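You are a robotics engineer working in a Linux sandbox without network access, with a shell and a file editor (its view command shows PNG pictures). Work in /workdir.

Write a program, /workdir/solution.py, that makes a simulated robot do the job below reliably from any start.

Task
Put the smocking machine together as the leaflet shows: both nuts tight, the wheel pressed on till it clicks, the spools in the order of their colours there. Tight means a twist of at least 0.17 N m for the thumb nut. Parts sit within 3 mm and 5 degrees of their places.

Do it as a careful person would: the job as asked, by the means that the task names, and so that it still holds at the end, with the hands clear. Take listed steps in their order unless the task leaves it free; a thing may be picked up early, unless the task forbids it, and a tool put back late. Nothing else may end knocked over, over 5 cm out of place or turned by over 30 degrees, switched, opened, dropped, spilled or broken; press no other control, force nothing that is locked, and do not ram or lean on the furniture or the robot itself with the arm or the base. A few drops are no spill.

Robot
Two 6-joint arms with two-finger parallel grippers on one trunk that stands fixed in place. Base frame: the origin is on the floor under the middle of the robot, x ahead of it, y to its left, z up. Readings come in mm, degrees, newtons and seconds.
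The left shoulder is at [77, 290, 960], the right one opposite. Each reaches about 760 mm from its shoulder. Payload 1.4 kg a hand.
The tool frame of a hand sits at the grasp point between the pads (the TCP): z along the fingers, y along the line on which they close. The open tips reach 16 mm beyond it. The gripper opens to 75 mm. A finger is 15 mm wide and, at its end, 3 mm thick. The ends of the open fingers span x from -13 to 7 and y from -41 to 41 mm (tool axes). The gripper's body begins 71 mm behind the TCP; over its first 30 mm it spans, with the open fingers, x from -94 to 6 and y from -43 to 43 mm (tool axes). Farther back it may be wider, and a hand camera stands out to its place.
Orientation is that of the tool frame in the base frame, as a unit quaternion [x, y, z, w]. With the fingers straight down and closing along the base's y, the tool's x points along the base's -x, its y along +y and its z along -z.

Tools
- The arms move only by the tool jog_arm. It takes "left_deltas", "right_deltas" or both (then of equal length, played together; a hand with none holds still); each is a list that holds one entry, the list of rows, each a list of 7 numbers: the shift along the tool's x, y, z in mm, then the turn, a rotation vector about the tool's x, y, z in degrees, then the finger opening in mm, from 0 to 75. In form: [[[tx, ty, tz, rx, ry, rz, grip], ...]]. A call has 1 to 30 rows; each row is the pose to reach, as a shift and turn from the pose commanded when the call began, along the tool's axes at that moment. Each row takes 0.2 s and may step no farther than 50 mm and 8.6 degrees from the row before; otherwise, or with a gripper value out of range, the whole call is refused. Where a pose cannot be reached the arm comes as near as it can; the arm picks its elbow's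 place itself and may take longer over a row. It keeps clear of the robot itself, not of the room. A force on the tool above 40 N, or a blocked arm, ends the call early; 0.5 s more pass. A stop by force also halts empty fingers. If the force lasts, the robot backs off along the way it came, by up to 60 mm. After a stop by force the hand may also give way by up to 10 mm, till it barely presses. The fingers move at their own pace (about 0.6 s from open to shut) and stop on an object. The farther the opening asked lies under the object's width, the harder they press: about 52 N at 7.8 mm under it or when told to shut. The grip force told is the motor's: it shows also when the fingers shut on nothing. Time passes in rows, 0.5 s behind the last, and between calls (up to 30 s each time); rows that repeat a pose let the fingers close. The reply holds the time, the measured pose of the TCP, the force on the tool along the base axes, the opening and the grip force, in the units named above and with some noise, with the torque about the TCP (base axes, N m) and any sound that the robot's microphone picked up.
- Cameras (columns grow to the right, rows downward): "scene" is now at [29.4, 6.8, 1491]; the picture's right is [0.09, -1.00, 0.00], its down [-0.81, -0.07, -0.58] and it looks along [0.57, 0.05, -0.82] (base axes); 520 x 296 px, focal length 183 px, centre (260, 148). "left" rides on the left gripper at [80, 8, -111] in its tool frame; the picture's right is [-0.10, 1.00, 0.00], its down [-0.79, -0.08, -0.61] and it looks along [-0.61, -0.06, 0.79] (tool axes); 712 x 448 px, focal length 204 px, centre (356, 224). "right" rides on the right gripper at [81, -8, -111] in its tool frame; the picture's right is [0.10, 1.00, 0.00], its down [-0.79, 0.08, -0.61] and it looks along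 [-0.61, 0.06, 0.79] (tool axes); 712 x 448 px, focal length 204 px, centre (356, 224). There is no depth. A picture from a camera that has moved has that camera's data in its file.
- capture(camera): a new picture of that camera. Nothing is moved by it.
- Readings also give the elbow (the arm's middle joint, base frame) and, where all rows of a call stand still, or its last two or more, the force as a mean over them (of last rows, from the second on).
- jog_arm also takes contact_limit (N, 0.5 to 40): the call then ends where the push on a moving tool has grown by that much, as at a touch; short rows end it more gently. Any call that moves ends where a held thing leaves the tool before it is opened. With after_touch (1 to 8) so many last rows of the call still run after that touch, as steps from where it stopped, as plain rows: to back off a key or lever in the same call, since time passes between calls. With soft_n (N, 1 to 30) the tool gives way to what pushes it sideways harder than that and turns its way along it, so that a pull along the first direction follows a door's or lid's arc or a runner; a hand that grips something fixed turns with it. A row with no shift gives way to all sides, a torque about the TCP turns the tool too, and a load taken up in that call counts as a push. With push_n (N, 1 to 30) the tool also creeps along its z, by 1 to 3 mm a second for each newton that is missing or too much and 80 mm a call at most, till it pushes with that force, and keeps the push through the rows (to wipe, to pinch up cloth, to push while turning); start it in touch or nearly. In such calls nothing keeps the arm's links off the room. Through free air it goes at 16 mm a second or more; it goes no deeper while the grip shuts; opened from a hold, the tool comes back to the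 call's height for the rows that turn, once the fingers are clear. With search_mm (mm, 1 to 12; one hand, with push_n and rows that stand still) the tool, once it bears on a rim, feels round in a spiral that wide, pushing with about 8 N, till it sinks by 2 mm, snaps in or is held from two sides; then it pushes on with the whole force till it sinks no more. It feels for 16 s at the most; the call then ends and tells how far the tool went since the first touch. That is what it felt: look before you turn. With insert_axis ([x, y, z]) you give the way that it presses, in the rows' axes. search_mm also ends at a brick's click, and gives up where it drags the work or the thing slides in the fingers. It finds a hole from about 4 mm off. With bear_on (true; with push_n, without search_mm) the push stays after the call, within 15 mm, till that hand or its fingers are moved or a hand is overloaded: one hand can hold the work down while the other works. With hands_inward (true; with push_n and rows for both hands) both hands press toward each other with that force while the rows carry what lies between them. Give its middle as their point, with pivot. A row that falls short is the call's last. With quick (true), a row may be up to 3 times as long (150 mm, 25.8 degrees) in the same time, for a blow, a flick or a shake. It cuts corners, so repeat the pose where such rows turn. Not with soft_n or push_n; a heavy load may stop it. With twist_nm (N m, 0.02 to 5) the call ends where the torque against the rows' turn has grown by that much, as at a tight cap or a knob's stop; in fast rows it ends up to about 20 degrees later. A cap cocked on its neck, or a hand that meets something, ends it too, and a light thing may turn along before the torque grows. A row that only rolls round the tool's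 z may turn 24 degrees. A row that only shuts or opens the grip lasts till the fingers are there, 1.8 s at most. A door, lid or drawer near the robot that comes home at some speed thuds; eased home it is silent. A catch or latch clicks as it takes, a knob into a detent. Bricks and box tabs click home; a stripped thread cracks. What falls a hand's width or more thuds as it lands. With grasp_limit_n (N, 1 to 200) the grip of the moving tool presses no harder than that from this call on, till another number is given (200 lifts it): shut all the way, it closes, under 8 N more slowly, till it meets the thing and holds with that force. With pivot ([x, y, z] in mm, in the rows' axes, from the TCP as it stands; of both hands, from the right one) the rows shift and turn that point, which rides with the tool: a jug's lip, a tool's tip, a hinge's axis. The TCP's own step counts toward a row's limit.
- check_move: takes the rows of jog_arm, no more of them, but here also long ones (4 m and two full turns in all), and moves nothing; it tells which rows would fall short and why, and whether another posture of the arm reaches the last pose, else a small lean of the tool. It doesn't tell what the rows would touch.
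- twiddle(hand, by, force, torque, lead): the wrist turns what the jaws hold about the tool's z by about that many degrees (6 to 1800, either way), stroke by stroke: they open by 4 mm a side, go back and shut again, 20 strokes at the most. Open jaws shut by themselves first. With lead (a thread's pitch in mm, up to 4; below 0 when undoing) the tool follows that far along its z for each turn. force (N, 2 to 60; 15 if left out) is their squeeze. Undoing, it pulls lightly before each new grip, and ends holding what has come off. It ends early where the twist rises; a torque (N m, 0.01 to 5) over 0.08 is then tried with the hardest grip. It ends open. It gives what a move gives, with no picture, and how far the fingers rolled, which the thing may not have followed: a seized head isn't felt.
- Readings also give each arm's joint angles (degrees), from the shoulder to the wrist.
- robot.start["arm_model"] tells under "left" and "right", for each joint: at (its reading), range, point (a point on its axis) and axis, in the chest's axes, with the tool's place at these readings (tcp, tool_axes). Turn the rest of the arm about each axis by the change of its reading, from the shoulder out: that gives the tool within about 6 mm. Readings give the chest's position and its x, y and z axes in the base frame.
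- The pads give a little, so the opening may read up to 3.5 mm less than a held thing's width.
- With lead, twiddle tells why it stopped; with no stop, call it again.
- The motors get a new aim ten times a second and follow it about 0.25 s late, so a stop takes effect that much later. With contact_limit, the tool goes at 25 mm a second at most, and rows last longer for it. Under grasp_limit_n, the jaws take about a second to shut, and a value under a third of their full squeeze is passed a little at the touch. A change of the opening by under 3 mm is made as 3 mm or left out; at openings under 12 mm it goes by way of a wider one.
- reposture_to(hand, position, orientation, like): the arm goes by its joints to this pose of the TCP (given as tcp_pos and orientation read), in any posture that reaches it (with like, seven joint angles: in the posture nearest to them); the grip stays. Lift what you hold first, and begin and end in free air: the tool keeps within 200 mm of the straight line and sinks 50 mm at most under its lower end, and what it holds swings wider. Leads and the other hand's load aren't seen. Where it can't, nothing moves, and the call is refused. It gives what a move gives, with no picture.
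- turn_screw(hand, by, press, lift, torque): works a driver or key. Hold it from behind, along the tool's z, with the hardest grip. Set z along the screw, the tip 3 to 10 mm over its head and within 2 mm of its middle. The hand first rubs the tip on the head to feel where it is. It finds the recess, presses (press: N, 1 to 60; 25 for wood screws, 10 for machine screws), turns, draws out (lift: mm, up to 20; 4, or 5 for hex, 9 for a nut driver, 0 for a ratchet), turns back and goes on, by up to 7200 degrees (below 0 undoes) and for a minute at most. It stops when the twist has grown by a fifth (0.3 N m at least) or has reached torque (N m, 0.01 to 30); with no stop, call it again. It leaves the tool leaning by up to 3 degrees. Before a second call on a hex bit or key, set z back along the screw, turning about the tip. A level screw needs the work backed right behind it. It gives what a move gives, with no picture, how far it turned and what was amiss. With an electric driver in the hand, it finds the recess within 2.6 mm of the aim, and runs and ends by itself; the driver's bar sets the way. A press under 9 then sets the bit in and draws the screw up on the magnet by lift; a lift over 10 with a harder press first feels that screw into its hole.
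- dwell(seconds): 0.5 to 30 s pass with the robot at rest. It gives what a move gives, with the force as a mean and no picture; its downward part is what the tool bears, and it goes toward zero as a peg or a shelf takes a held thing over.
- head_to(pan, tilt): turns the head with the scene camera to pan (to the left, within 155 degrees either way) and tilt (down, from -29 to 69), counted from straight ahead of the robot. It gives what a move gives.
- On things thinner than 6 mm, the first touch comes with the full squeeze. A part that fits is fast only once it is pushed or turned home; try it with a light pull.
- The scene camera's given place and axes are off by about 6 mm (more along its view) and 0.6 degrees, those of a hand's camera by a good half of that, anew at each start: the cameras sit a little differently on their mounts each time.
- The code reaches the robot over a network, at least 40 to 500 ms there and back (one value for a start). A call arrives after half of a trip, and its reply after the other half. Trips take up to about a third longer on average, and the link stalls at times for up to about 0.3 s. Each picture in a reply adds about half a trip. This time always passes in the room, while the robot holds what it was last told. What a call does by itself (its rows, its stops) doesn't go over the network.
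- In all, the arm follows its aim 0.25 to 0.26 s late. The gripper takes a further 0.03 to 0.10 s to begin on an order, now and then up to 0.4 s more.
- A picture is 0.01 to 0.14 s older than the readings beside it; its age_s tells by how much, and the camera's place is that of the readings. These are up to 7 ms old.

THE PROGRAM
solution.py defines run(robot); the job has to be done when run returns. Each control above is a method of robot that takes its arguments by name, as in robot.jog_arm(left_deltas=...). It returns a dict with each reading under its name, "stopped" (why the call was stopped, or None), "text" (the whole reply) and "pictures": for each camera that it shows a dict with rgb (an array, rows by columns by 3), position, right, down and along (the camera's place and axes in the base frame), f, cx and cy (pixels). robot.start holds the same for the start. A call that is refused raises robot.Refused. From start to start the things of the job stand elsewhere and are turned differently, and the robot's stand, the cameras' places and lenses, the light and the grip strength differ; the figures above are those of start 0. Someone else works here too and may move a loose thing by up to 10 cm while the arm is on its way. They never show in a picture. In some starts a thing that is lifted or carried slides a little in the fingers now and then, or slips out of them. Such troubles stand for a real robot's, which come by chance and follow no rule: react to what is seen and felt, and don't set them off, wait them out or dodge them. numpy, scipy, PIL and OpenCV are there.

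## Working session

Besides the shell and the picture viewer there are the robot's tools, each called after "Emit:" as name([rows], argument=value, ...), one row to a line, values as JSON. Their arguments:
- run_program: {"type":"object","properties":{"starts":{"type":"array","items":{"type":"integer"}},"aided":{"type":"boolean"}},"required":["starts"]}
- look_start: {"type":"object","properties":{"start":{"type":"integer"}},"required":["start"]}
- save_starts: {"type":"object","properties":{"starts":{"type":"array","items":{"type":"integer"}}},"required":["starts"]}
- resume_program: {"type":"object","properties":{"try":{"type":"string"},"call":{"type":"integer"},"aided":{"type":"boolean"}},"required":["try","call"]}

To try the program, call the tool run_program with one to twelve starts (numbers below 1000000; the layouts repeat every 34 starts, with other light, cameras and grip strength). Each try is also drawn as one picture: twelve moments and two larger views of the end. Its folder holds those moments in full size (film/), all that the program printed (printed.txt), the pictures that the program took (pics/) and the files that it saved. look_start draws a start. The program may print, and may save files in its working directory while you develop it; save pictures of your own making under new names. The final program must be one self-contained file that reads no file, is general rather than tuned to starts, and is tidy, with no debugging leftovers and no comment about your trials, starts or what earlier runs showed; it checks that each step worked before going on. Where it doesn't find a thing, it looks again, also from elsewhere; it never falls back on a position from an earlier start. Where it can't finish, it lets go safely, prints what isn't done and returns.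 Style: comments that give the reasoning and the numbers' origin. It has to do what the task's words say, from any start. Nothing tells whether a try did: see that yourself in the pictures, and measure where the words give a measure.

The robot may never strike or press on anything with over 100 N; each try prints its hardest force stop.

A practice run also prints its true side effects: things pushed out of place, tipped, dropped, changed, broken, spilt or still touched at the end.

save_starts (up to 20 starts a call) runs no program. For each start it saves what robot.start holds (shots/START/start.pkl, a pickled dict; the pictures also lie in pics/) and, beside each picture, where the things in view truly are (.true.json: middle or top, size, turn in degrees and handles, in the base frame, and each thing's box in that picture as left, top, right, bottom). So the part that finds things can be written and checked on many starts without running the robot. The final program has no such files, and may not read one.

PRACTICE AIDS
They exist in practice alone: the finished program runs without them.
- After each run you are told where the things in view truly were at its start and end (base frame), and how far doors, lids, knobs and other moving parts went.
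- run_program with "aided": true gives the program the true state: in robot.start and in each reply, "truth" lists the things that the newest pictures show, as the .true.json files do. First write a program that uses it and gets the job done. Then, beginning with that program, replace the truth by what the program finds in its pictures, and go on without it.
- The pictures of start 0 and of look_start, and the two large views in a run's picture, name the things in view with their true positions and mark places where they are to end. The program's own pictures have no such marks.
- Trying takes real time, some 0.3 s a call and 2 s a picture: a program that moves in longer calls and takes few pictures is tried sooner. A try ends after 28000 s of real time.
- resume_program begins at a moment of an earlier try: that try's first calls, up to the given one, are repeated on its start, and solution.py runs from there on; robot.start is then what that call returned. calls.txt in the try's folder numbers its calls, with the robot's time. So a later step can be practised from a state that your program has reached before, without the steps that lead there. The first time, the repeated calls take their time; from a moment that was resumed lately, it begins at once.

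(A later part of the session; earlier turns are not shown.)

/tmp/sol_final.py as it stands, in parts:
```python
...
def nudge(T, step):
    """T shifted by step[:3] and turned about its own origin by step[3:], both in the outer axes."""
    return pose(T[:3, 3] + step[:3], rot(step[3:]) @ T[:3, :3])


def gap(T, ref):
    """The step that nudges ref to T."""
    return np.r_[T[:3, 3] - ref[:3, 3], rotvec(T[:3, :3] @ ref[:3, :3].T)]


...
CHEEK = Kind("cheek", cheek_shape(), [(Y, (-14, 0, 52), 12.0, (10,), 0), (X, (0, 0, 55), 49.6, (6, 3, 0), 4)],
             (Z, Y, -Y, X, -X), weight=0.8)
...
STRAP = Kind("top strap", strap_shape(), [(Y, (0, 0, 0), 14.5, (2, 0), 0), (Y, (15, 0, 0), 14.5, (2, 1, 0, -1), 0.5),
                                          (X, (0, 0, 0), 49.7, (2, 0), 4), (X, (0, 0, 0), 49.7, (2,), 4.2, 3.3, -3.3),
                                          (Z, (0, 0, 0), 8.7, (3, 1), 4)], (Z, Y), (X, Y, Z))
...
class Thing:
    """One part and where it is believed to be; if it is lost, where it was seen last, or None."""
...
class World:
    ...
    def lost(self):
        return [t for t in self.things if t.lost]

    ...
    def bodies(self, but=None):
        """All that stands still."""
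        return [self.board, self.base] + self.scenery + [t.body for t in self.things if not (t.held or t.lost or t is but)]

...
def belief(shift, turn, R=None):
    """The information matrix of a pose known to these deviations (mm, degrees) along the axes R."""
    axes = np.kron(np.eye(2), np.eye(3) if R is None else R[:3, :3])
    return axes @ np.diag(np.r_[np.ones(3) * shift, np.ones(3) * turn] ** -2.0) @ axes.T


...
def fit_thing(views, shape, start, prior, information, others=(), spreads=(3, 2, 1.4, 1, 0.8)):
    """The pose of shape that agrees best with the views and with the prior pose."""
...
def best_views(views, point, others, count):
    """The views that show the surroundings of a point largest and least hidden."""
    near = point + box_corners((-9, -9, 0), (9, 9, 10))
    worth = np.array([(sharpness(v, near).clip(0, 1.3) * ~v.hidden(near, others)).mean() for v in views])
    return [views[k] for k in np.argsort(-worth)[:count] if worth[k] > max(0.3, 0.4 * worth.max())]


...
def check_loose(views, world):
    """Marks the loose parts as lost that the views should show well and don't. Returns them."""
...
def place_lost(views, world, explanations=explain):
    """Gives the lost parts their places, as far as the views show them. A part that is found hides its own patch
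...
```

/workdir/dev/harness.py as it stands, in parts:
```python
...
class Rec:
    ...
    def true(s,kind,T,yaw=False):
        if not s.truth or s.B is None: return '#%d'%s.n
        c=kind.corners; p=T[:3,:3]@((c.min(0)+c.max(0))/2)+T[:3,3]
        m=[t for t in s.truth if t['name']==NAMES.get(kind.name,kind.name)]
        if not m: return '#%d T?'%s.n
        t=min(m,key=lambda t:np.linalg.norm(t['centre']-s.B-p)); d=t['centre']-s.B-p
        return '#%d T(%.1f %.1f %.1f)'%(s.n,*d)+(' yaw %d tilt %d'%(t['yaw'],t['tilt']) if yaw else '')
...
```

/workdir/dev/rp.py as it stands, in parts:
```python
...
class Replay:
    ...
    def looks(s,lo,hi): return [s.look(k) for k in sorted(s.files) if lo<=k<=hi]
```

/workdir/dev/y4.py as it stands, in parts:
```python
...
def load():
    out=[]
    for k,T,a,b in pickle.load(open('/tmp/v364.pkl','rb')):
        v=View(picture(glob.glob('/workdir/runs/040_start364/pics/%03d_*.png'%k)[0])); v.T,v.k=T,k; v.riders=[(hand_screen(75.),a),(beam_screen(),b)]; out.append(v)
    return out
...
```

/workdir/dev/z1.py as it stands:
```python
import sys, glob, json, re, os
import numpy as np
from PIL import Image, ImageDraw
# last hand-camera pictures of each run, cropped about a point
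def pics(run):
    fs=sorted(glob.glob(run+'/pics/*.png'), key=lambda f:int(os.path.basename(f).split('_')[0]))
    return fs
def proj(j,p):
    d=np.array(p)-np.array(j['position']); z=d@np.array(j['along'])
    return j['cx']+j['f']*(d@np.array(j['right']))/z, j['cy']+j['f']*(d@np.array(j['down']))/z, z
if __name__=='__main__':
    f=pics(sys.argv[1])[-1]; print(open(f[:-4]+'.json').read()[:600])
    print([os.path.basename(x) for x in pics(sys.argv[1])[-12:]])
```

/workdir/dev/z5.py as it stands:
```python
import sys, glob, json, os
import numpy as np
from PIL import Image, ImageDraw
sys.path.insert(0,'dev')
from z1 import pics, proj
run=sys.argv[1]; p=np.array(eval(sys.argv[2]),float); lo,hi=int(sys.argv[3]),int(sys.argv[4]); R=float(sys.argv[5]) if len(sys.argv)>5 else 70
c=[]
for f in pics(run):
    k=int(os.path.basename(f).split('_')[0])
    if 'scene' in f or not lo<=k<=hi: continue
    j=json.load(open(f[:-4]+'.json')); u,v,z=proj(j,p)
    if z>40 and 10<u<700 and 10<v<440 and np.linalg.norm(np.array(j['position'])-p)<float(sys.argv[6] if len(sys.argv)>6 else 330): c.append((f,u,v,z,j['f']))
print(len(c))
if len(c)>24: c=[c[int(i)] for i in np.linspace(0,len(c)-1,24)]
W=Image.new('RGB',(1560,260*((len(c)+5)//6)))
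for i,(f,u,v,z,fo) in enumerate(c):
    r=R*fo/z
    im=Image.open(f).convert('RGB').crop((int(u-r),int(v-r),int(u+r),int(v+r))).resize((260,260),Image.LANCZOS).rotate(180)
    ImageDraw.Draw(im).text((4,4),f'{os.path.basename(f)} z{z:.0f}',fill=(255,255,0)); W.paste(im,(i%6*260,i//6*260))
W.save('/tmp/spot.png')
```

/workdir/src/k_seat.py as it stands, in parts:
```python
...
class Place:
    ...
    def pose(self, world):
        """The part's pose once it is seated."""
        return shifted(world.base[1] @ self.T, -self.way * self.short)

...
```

View /tmp/spot.png

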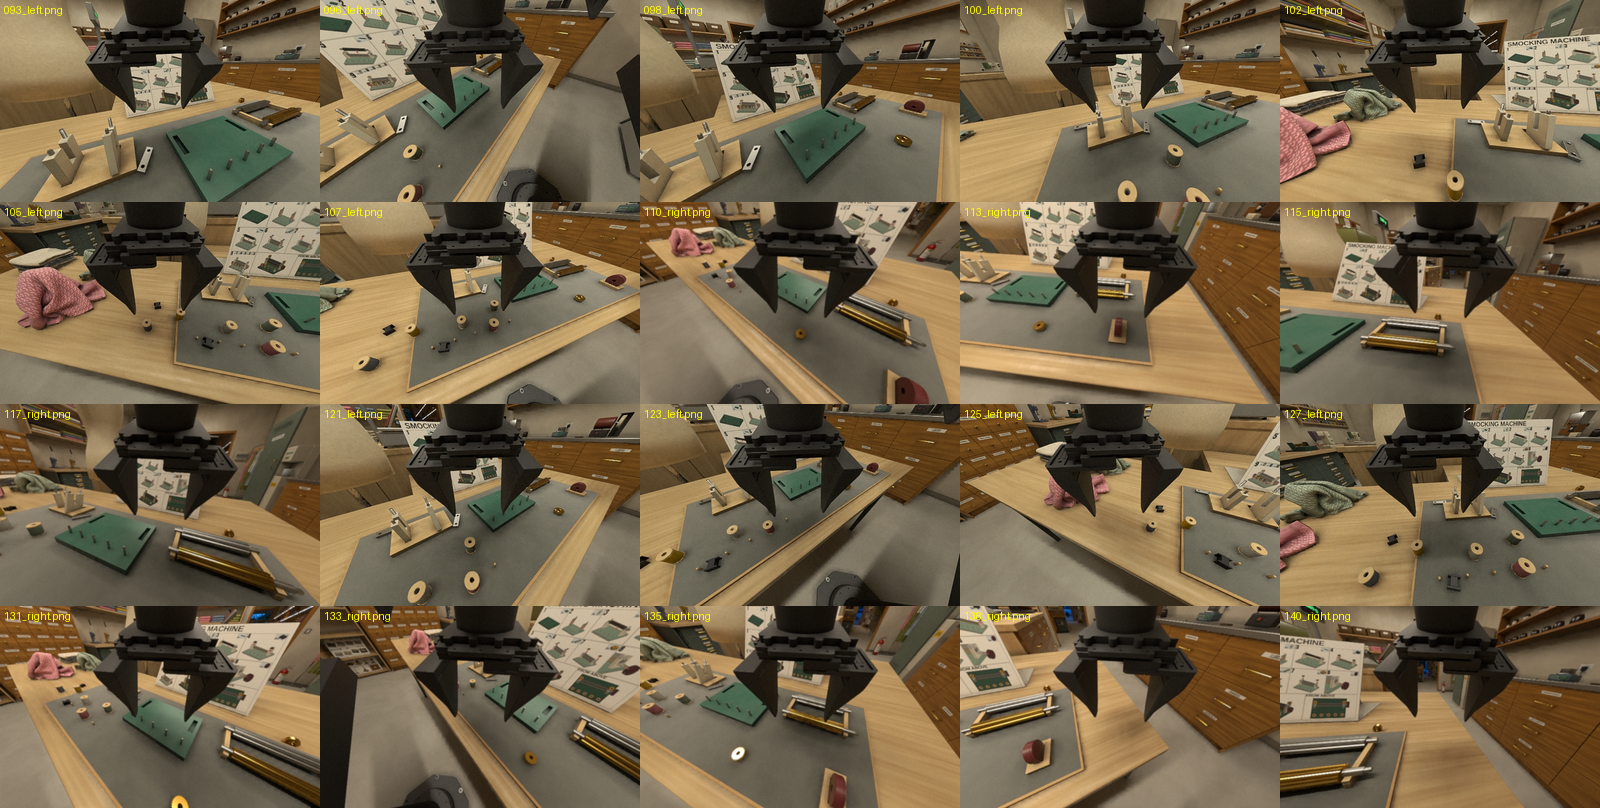

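```bash
cd /workdir/dev; export OMP_NUM_THREADS=1; cat > y16.py <<'E'
from rp import *
import time, resource, e_find
def origin(s):
    for f in glob.glob(f'/workdir/shots/{s%34}/pics/*.true.json'):
        for t in json.load(open(f))['things']:
            if t['name'].startswith('top roller'): return t['centre'][0]-70,t['centre'][1]+250
mem=lambda:'%d MB'%(resource.getrusage(resource.RUSAGE_SELF).ru_maxrss/1024)
bx,by=origin(399); R=Replay('045_start399',bx,by,0); w=R.w; ks=sorted(R.files); print(bx,by,ks)
def spy(*a):
    if a[0] in('found','holder'): print('      ',*a)
e_find.trace=spy
first=[v for v in R.looks(12,50) if v.located]
t=time.process_time(); place_lost(first,w); print('first survey',len(first),'%.0fs'%(time.process_time()-t),mem(),[x.kind.name for x in w.lost()])
views=[v for v in R.looks(78,140) if v.located]
cheek=min((x for x in w.things if x.kind is CHEEK and x.T is not None),key=lambda x:x.T[1,3]); cheek.lost=True
t=time.process_time(); print('gone',[x.kind.name for x in check_loose(views,w)]); place_lost(views,w); print('search',len(views),'%.0fs'%(time.process_time()-t),mem(),[x.kind.name for x in w.lost()])
for kind in (STRAP,CHEEK):
    x=next(x for x in w.things if x.kind is kind); keep=x.lost
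    w.things.append(Thing(kind))
    t=time.process_time(); place_lost(views,w,explain_singly); print('singly, a',kind.name,'missing %.0fs'%(time.process_time()-t),mem(),[x.kind.name for x in w.lost()]); w.things.pop()
E
timeout 560 python -u y16.py; free -m | head -2
```

```text
left True [ 1.5 -1.2 -2.   0.1  0.2 -0.5]
right True [-1.5  2.9  1.3  0.4 -0.3 -0.2]
560.0 0.0 [0, 9, 11, 13, 16, 18, 21, 23, 26, 28, 31, 36, 38, 40, 43, 45, 48, 50, 53, 57, 60, 62, 67, 70, 76, 79, 83, 85, 89, 91, 93, 96, 98, 100, 102, 105, 107, 110, 113, 115, 117, 121, 123, 125, 127, 131, 133, 135, 138, 140]
       holder cheek 0.77 1065 [-0.4  0.2  0.3  0.  -0.1  0.1]
       holder cheek 0.75 1065 [-0.4  0.2  0.4  0.1 -0.2  0.1]
       holder drive roller 0.62 826 [ 0.7 -0.1  0.3  0.1  0.   0. ]
       holder top roller 0.79 602 [ 6.3 -0.6  1.  -0.4 -0.  -0. ]
       holder hand wheel 0.68 548 [-0.1  0.2  0.  -2.   0.   0.3]
       found thumb nut [-136.  -120.8  755.7] [-0. -0.  1.] False 76 0.67 1.00
       found spool [-72.1 170.3 764.2] [ 0. -0.  1.] False 162 0.81 0.97
       found spool [-94.3 273.1 764.1] [ 0. -0.  1.] False 160 0.80 0.96
       found bearing block [-37.6 463.3 747.1] [ 0. -0.  1.] False 116 0.88 0.94
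       found spool [-130.   200.3  764.1] [0. 0. 1.] False 162 0.83 0.79
       found bearing block [-137.   326.2  756.1] [0. 0. 1.] False 87 0.82 0.58
       found top strap [ 25.9 161.2 753.5] [0. 0. 1.] False 118 0.82 0.50
       found spool [-75.4 391.8 764.4] [ 0. -0.  1.] False 120 0.77 0.30
       found spool [-116.4  475.7  754.8] [ 0. -0.  1.] False 98 0.70 0.17
       found top strap [ 99.8 331.1 753.4] [-0. -0.  1.] False 86 0.77 0.25
       found thumb nut [ 145.5 -313.5  752.2] [ 1.  0. -0.] False 56 0.62 0.71
first survey 15 62s 512 MB []
gone []
       holder cheek 0.40 728 [-2.6  3.6  0.2  3.6  1.1 -0.6]
               total        used        free      shared  buff/cache   available
Mem:            3984         413        3442          13         425        3571
```

```bash
cd /workdir; export OMP_NUM_THREADS=1; ls -l --time-style=+%T runs/041_start3*/printed.txt | awk '{print $6,$7}'; python dev/z5.py runs/045_start399 "(610,230,800)" 55 128 70 300; cd dev; cat > y17.py <<'E'
from rp import *
import time
R=Replay('045_start399',560,0,0); w=R.w
t=w.things[0]; t.T,t.lost=pose((50,285,751)),False
views=[v for v in R.looks(76,102) if v.located]
T=pose((50,215,751)); others=w.bodies(); near=best_views(views,T[:3,3]+30*Z,others,4); print([v.k for v in near])
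t0=time.time(); out=[]
for z,aside,ahead,dy in [(0,a,b,0) for a in (0,-4,4) for b in (0,-6,6,-12,12)]+[(10,0,0,y) for y in (-9,-6,-3,0,3,6,9)]:
    S=nudge(T,np.array([0,dy,z+.44*abs(ahead),aside,ahead,0.])); f=fit_thing(near,CHEEK.shape,S,S,belief((2,2,1),(2,2,3)),others)
    out.append((f.share,f.found,(z,aside,ahead,dy),gap(f.T,T)))
for o in sorted(out,key=lambda o:-o[0])[:8]: print('%.2f %d'%o[:2],*o[2:])
print('%.0fs'%(time.time()-t0))
E
timeout 200 python y17.py
```

```text
19:31:45 runs/041_start364/printed.txt
19:13:49 runs/041_start374/printed.txt
14
left True [ 1.5 -1.2 -2.   0.1  0.2 -0.5]
right True [-1.5  2.9  1.3  0.4 -0.3 -0.2]
[93, 89, 98, 100]
0.65 1346 (10, 0, 0, 0) [-14.8  -0.5   7.   -0.3  16.    0.5]
0.65 1340 (0, 0, 6, 0) [-14.8  -0.5   6.9  -0.3  16.    0.6]
0.53 969 (0, -4, 6, 0) [-3.3  3.3  2.2  1.  12.3 -0.7]
0.47 850 (0, 4, 6, 0) [-7.2 -3.6  2.8 -0.5 14.7  2.3]
0.44 847 (0, -4, 12, 0) [-1.6  3.6  5.5  1.2 11.3 -0.7]
0.44 895 (10, 0, 0, -3) [-9.2 -2.1  7.8 -1.6 11.   1.1]
0.43 810 (0, 0, 0, 0) [-6.4  2.4  1.4  2.7  5.6 -0.4]
0.42 784 (0, 0, -6, 0) [-5.7  2.6  1.7  3.2  3.5 -0.4]
3s
```

View /tmp/spot.png

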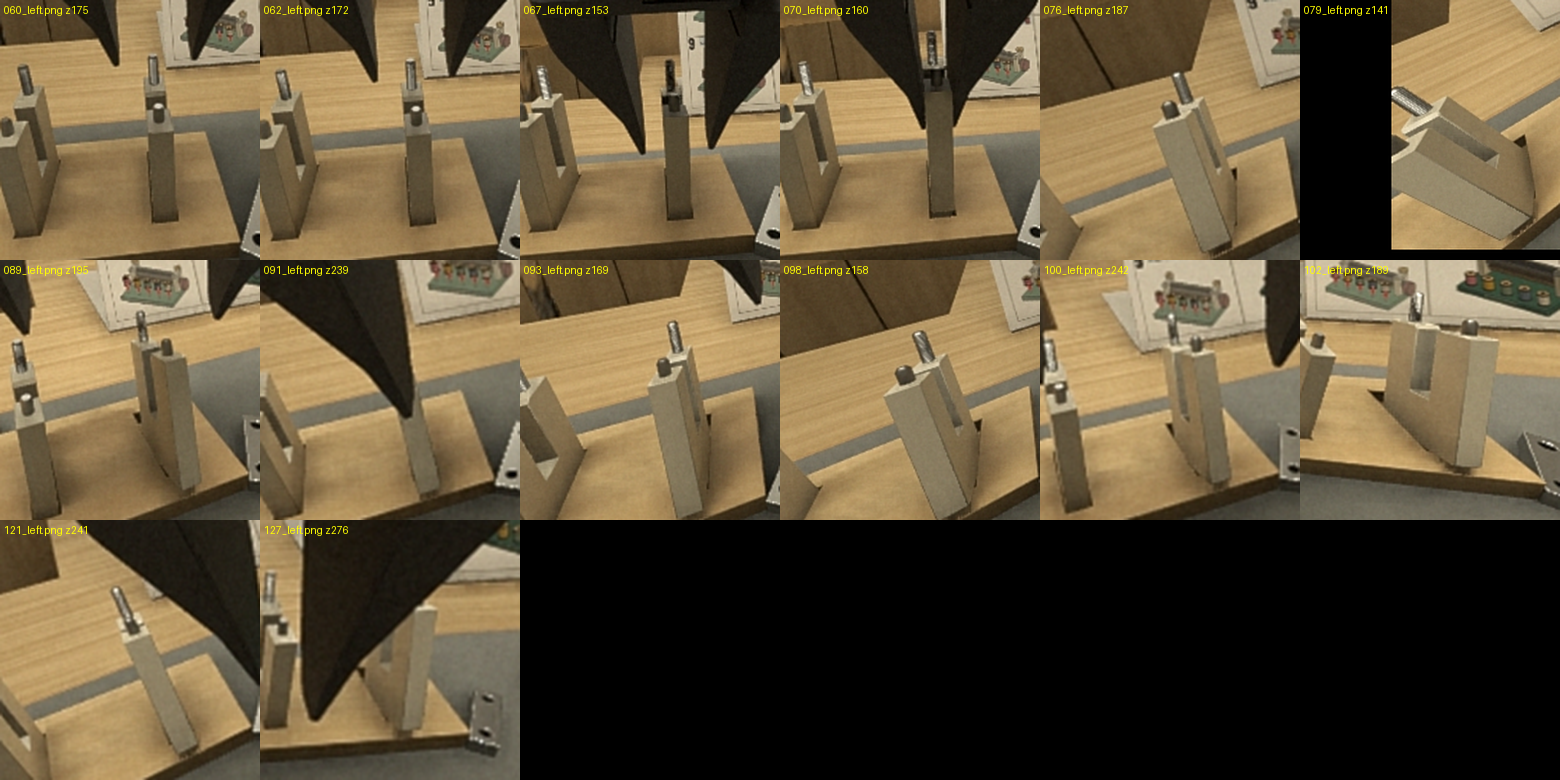

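```bash
cd /workdir; cmp solution.py old/solution_045.py && echo "identical to tested build"; wc -l solution.py; python -m py_compile solution.py && echo compiles; grep -n -i -E "open\(|pickle|np\.load|imread|imwrite|\.save\(|truth|DEV|debug|trial|start [0-9]" solution.py | head -20
```

```text
identical to tested build
2851 solution.py
compiles
741:    """The information matrix of a pose known to these deviations (mm, degrees) along the axes R."""
805:    so turns are tried first, out to three deviations."""
```

```bash
cd /workdir; grep -n "def check_holders" -A75 src/e_find.py; grep -n "explain_singly" -r src | head
```

```text
219:def check_holders(views, world):
220-    """Looks for lost parts in the board's rack, cradle and stand."""
221-    for kind, T in HOLDERS:
222-        thing = next((t for t in world.lost() if t.kind is kind), None)
223-        if thing and all(norm(t.T[:3, 3] - T[:3, 3]) > 15 for t in world.loose()):
224-            others = world.bodies()
225-            starts = [T @ pose(Z * slid) for slid in ((0, -6, 6, -12, 12) if kind in ROLLERS else (0,))]
226-            near = best_views(views, T[:3, 3], others, 4)
227-            fit = best_fit([fit_thing(near, kind.shape, start, start, belief((1, 1.5, 0.3), 0.5), others) for start in starts])
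228-            trace("holder", kind.name, "%.2f %d" % (fit.share, fit.found), gap(fit.T, T))  # DEV
229-            if fit.share > 0.5 and fit.found > 100:
230-                thing.T, thing.lost, thing.leaning = fit.T, False, False
231-
232-
233-def explain_singly(views, world, spot, kinds):
234-    """What any one view shows near a spot, the best offer first. Bare metal may stand out from the mat from one side
235-    only, and of a strap only one end, 25 mm from its middle."""
236-    offers = [offer for view in best_views(views, spot, world.bodies(), 6) for offer in explain([view], world, spot, kinds, 26)]
237-    return sorted((offer for offer in offers if offer.score > 60 and offer.share > 0.6), key=lambda offer: -offer.score)
238-
239-
240-def place_lost(views, world, explanations=explain):
241-    """Gives the lost parts their places, as far as the views show them. A part that is found hides its own patch
242-    and edges from the search for the next. Where the patch stands out well, fewer edges will do."""
243-    def accept(offer):
244-        mine = [t for t in world.lost() if t.kind is offer.kind]
245-        if mine and offer.rests(world, world.relief()):
246-            thing, others = min(mine, key=lambda t: 0 if t.T is None else norm(t.T[:3, 3] - offer.T[:3, 3])), world.bodies()
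247-            thing.T = fit_thing(best_views(views, offer.T[:3, 3], others, 4), thing.kind.shape, offer.T, offer.T,
248-                                resting_belief(offer.leaning, 1.5), others, (1.5, 1, 0.8)).T
249-            thing.lost, thing.leaning = False, offer.leaning
250-            found.append(thing)
251-            trace("found", thing.kind.name, thing.T[:3, 3], thing.T[2, :3], offer.leaning, "%d %.2f %.2f" % (offer.score, offer.share, offer.odd))  # DEV
252-
253-    def taken(spot):
254-        return any(np.linalg.norm((apply(t.T, t.kind.cloud) - spot)[:, :2], axis=1).min() < 5 for t in found)
255-
256-    check_holders(views, world)
257-    found, one_spool = [], sum(t.kind is SPOOL for t in world.lost()) == 1
258-    for least_score in (70, 45):  # a part's outline scores 55 or more, shadows and the board's corners under 45
259-        doubtful = []
260-        for spot in patches(views, world) if world.lost() else []:
261-            kinds = [kind for kind in PARTS if any(t.kind is kind for t in world.lost())]
262-            for offer in explanations(views, world, spot, kinds)[:1] if kinds and not taken(spot) else []:
263-                if offer.score > 70 and offer.share > 0.6 and offer.odd > 0.5:
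264-                    accept(offer)
265-                elif offer.score > least_score and offer.share + 0.18 * max(offer.odd, 0) > 0.5 and offer.odd > -0.1:
266-                    doubtful.append(offer)
267-        for offer in sorted(doubtful, key=lambda offer: -offer.score):
268-            accept(offer)
269-    for thing in found:
270-        if thing.kind is SPOOL:
271-            colour = thread_colour(views, world, thing)
272-            thing.colour = thing.colour if one_spool and colour is None else colour
src/n_search.py:77:    place_lost(views, world, explain_singly)
src/e_find.py:233:def explain_singly(views, world, spot, kinds):
```

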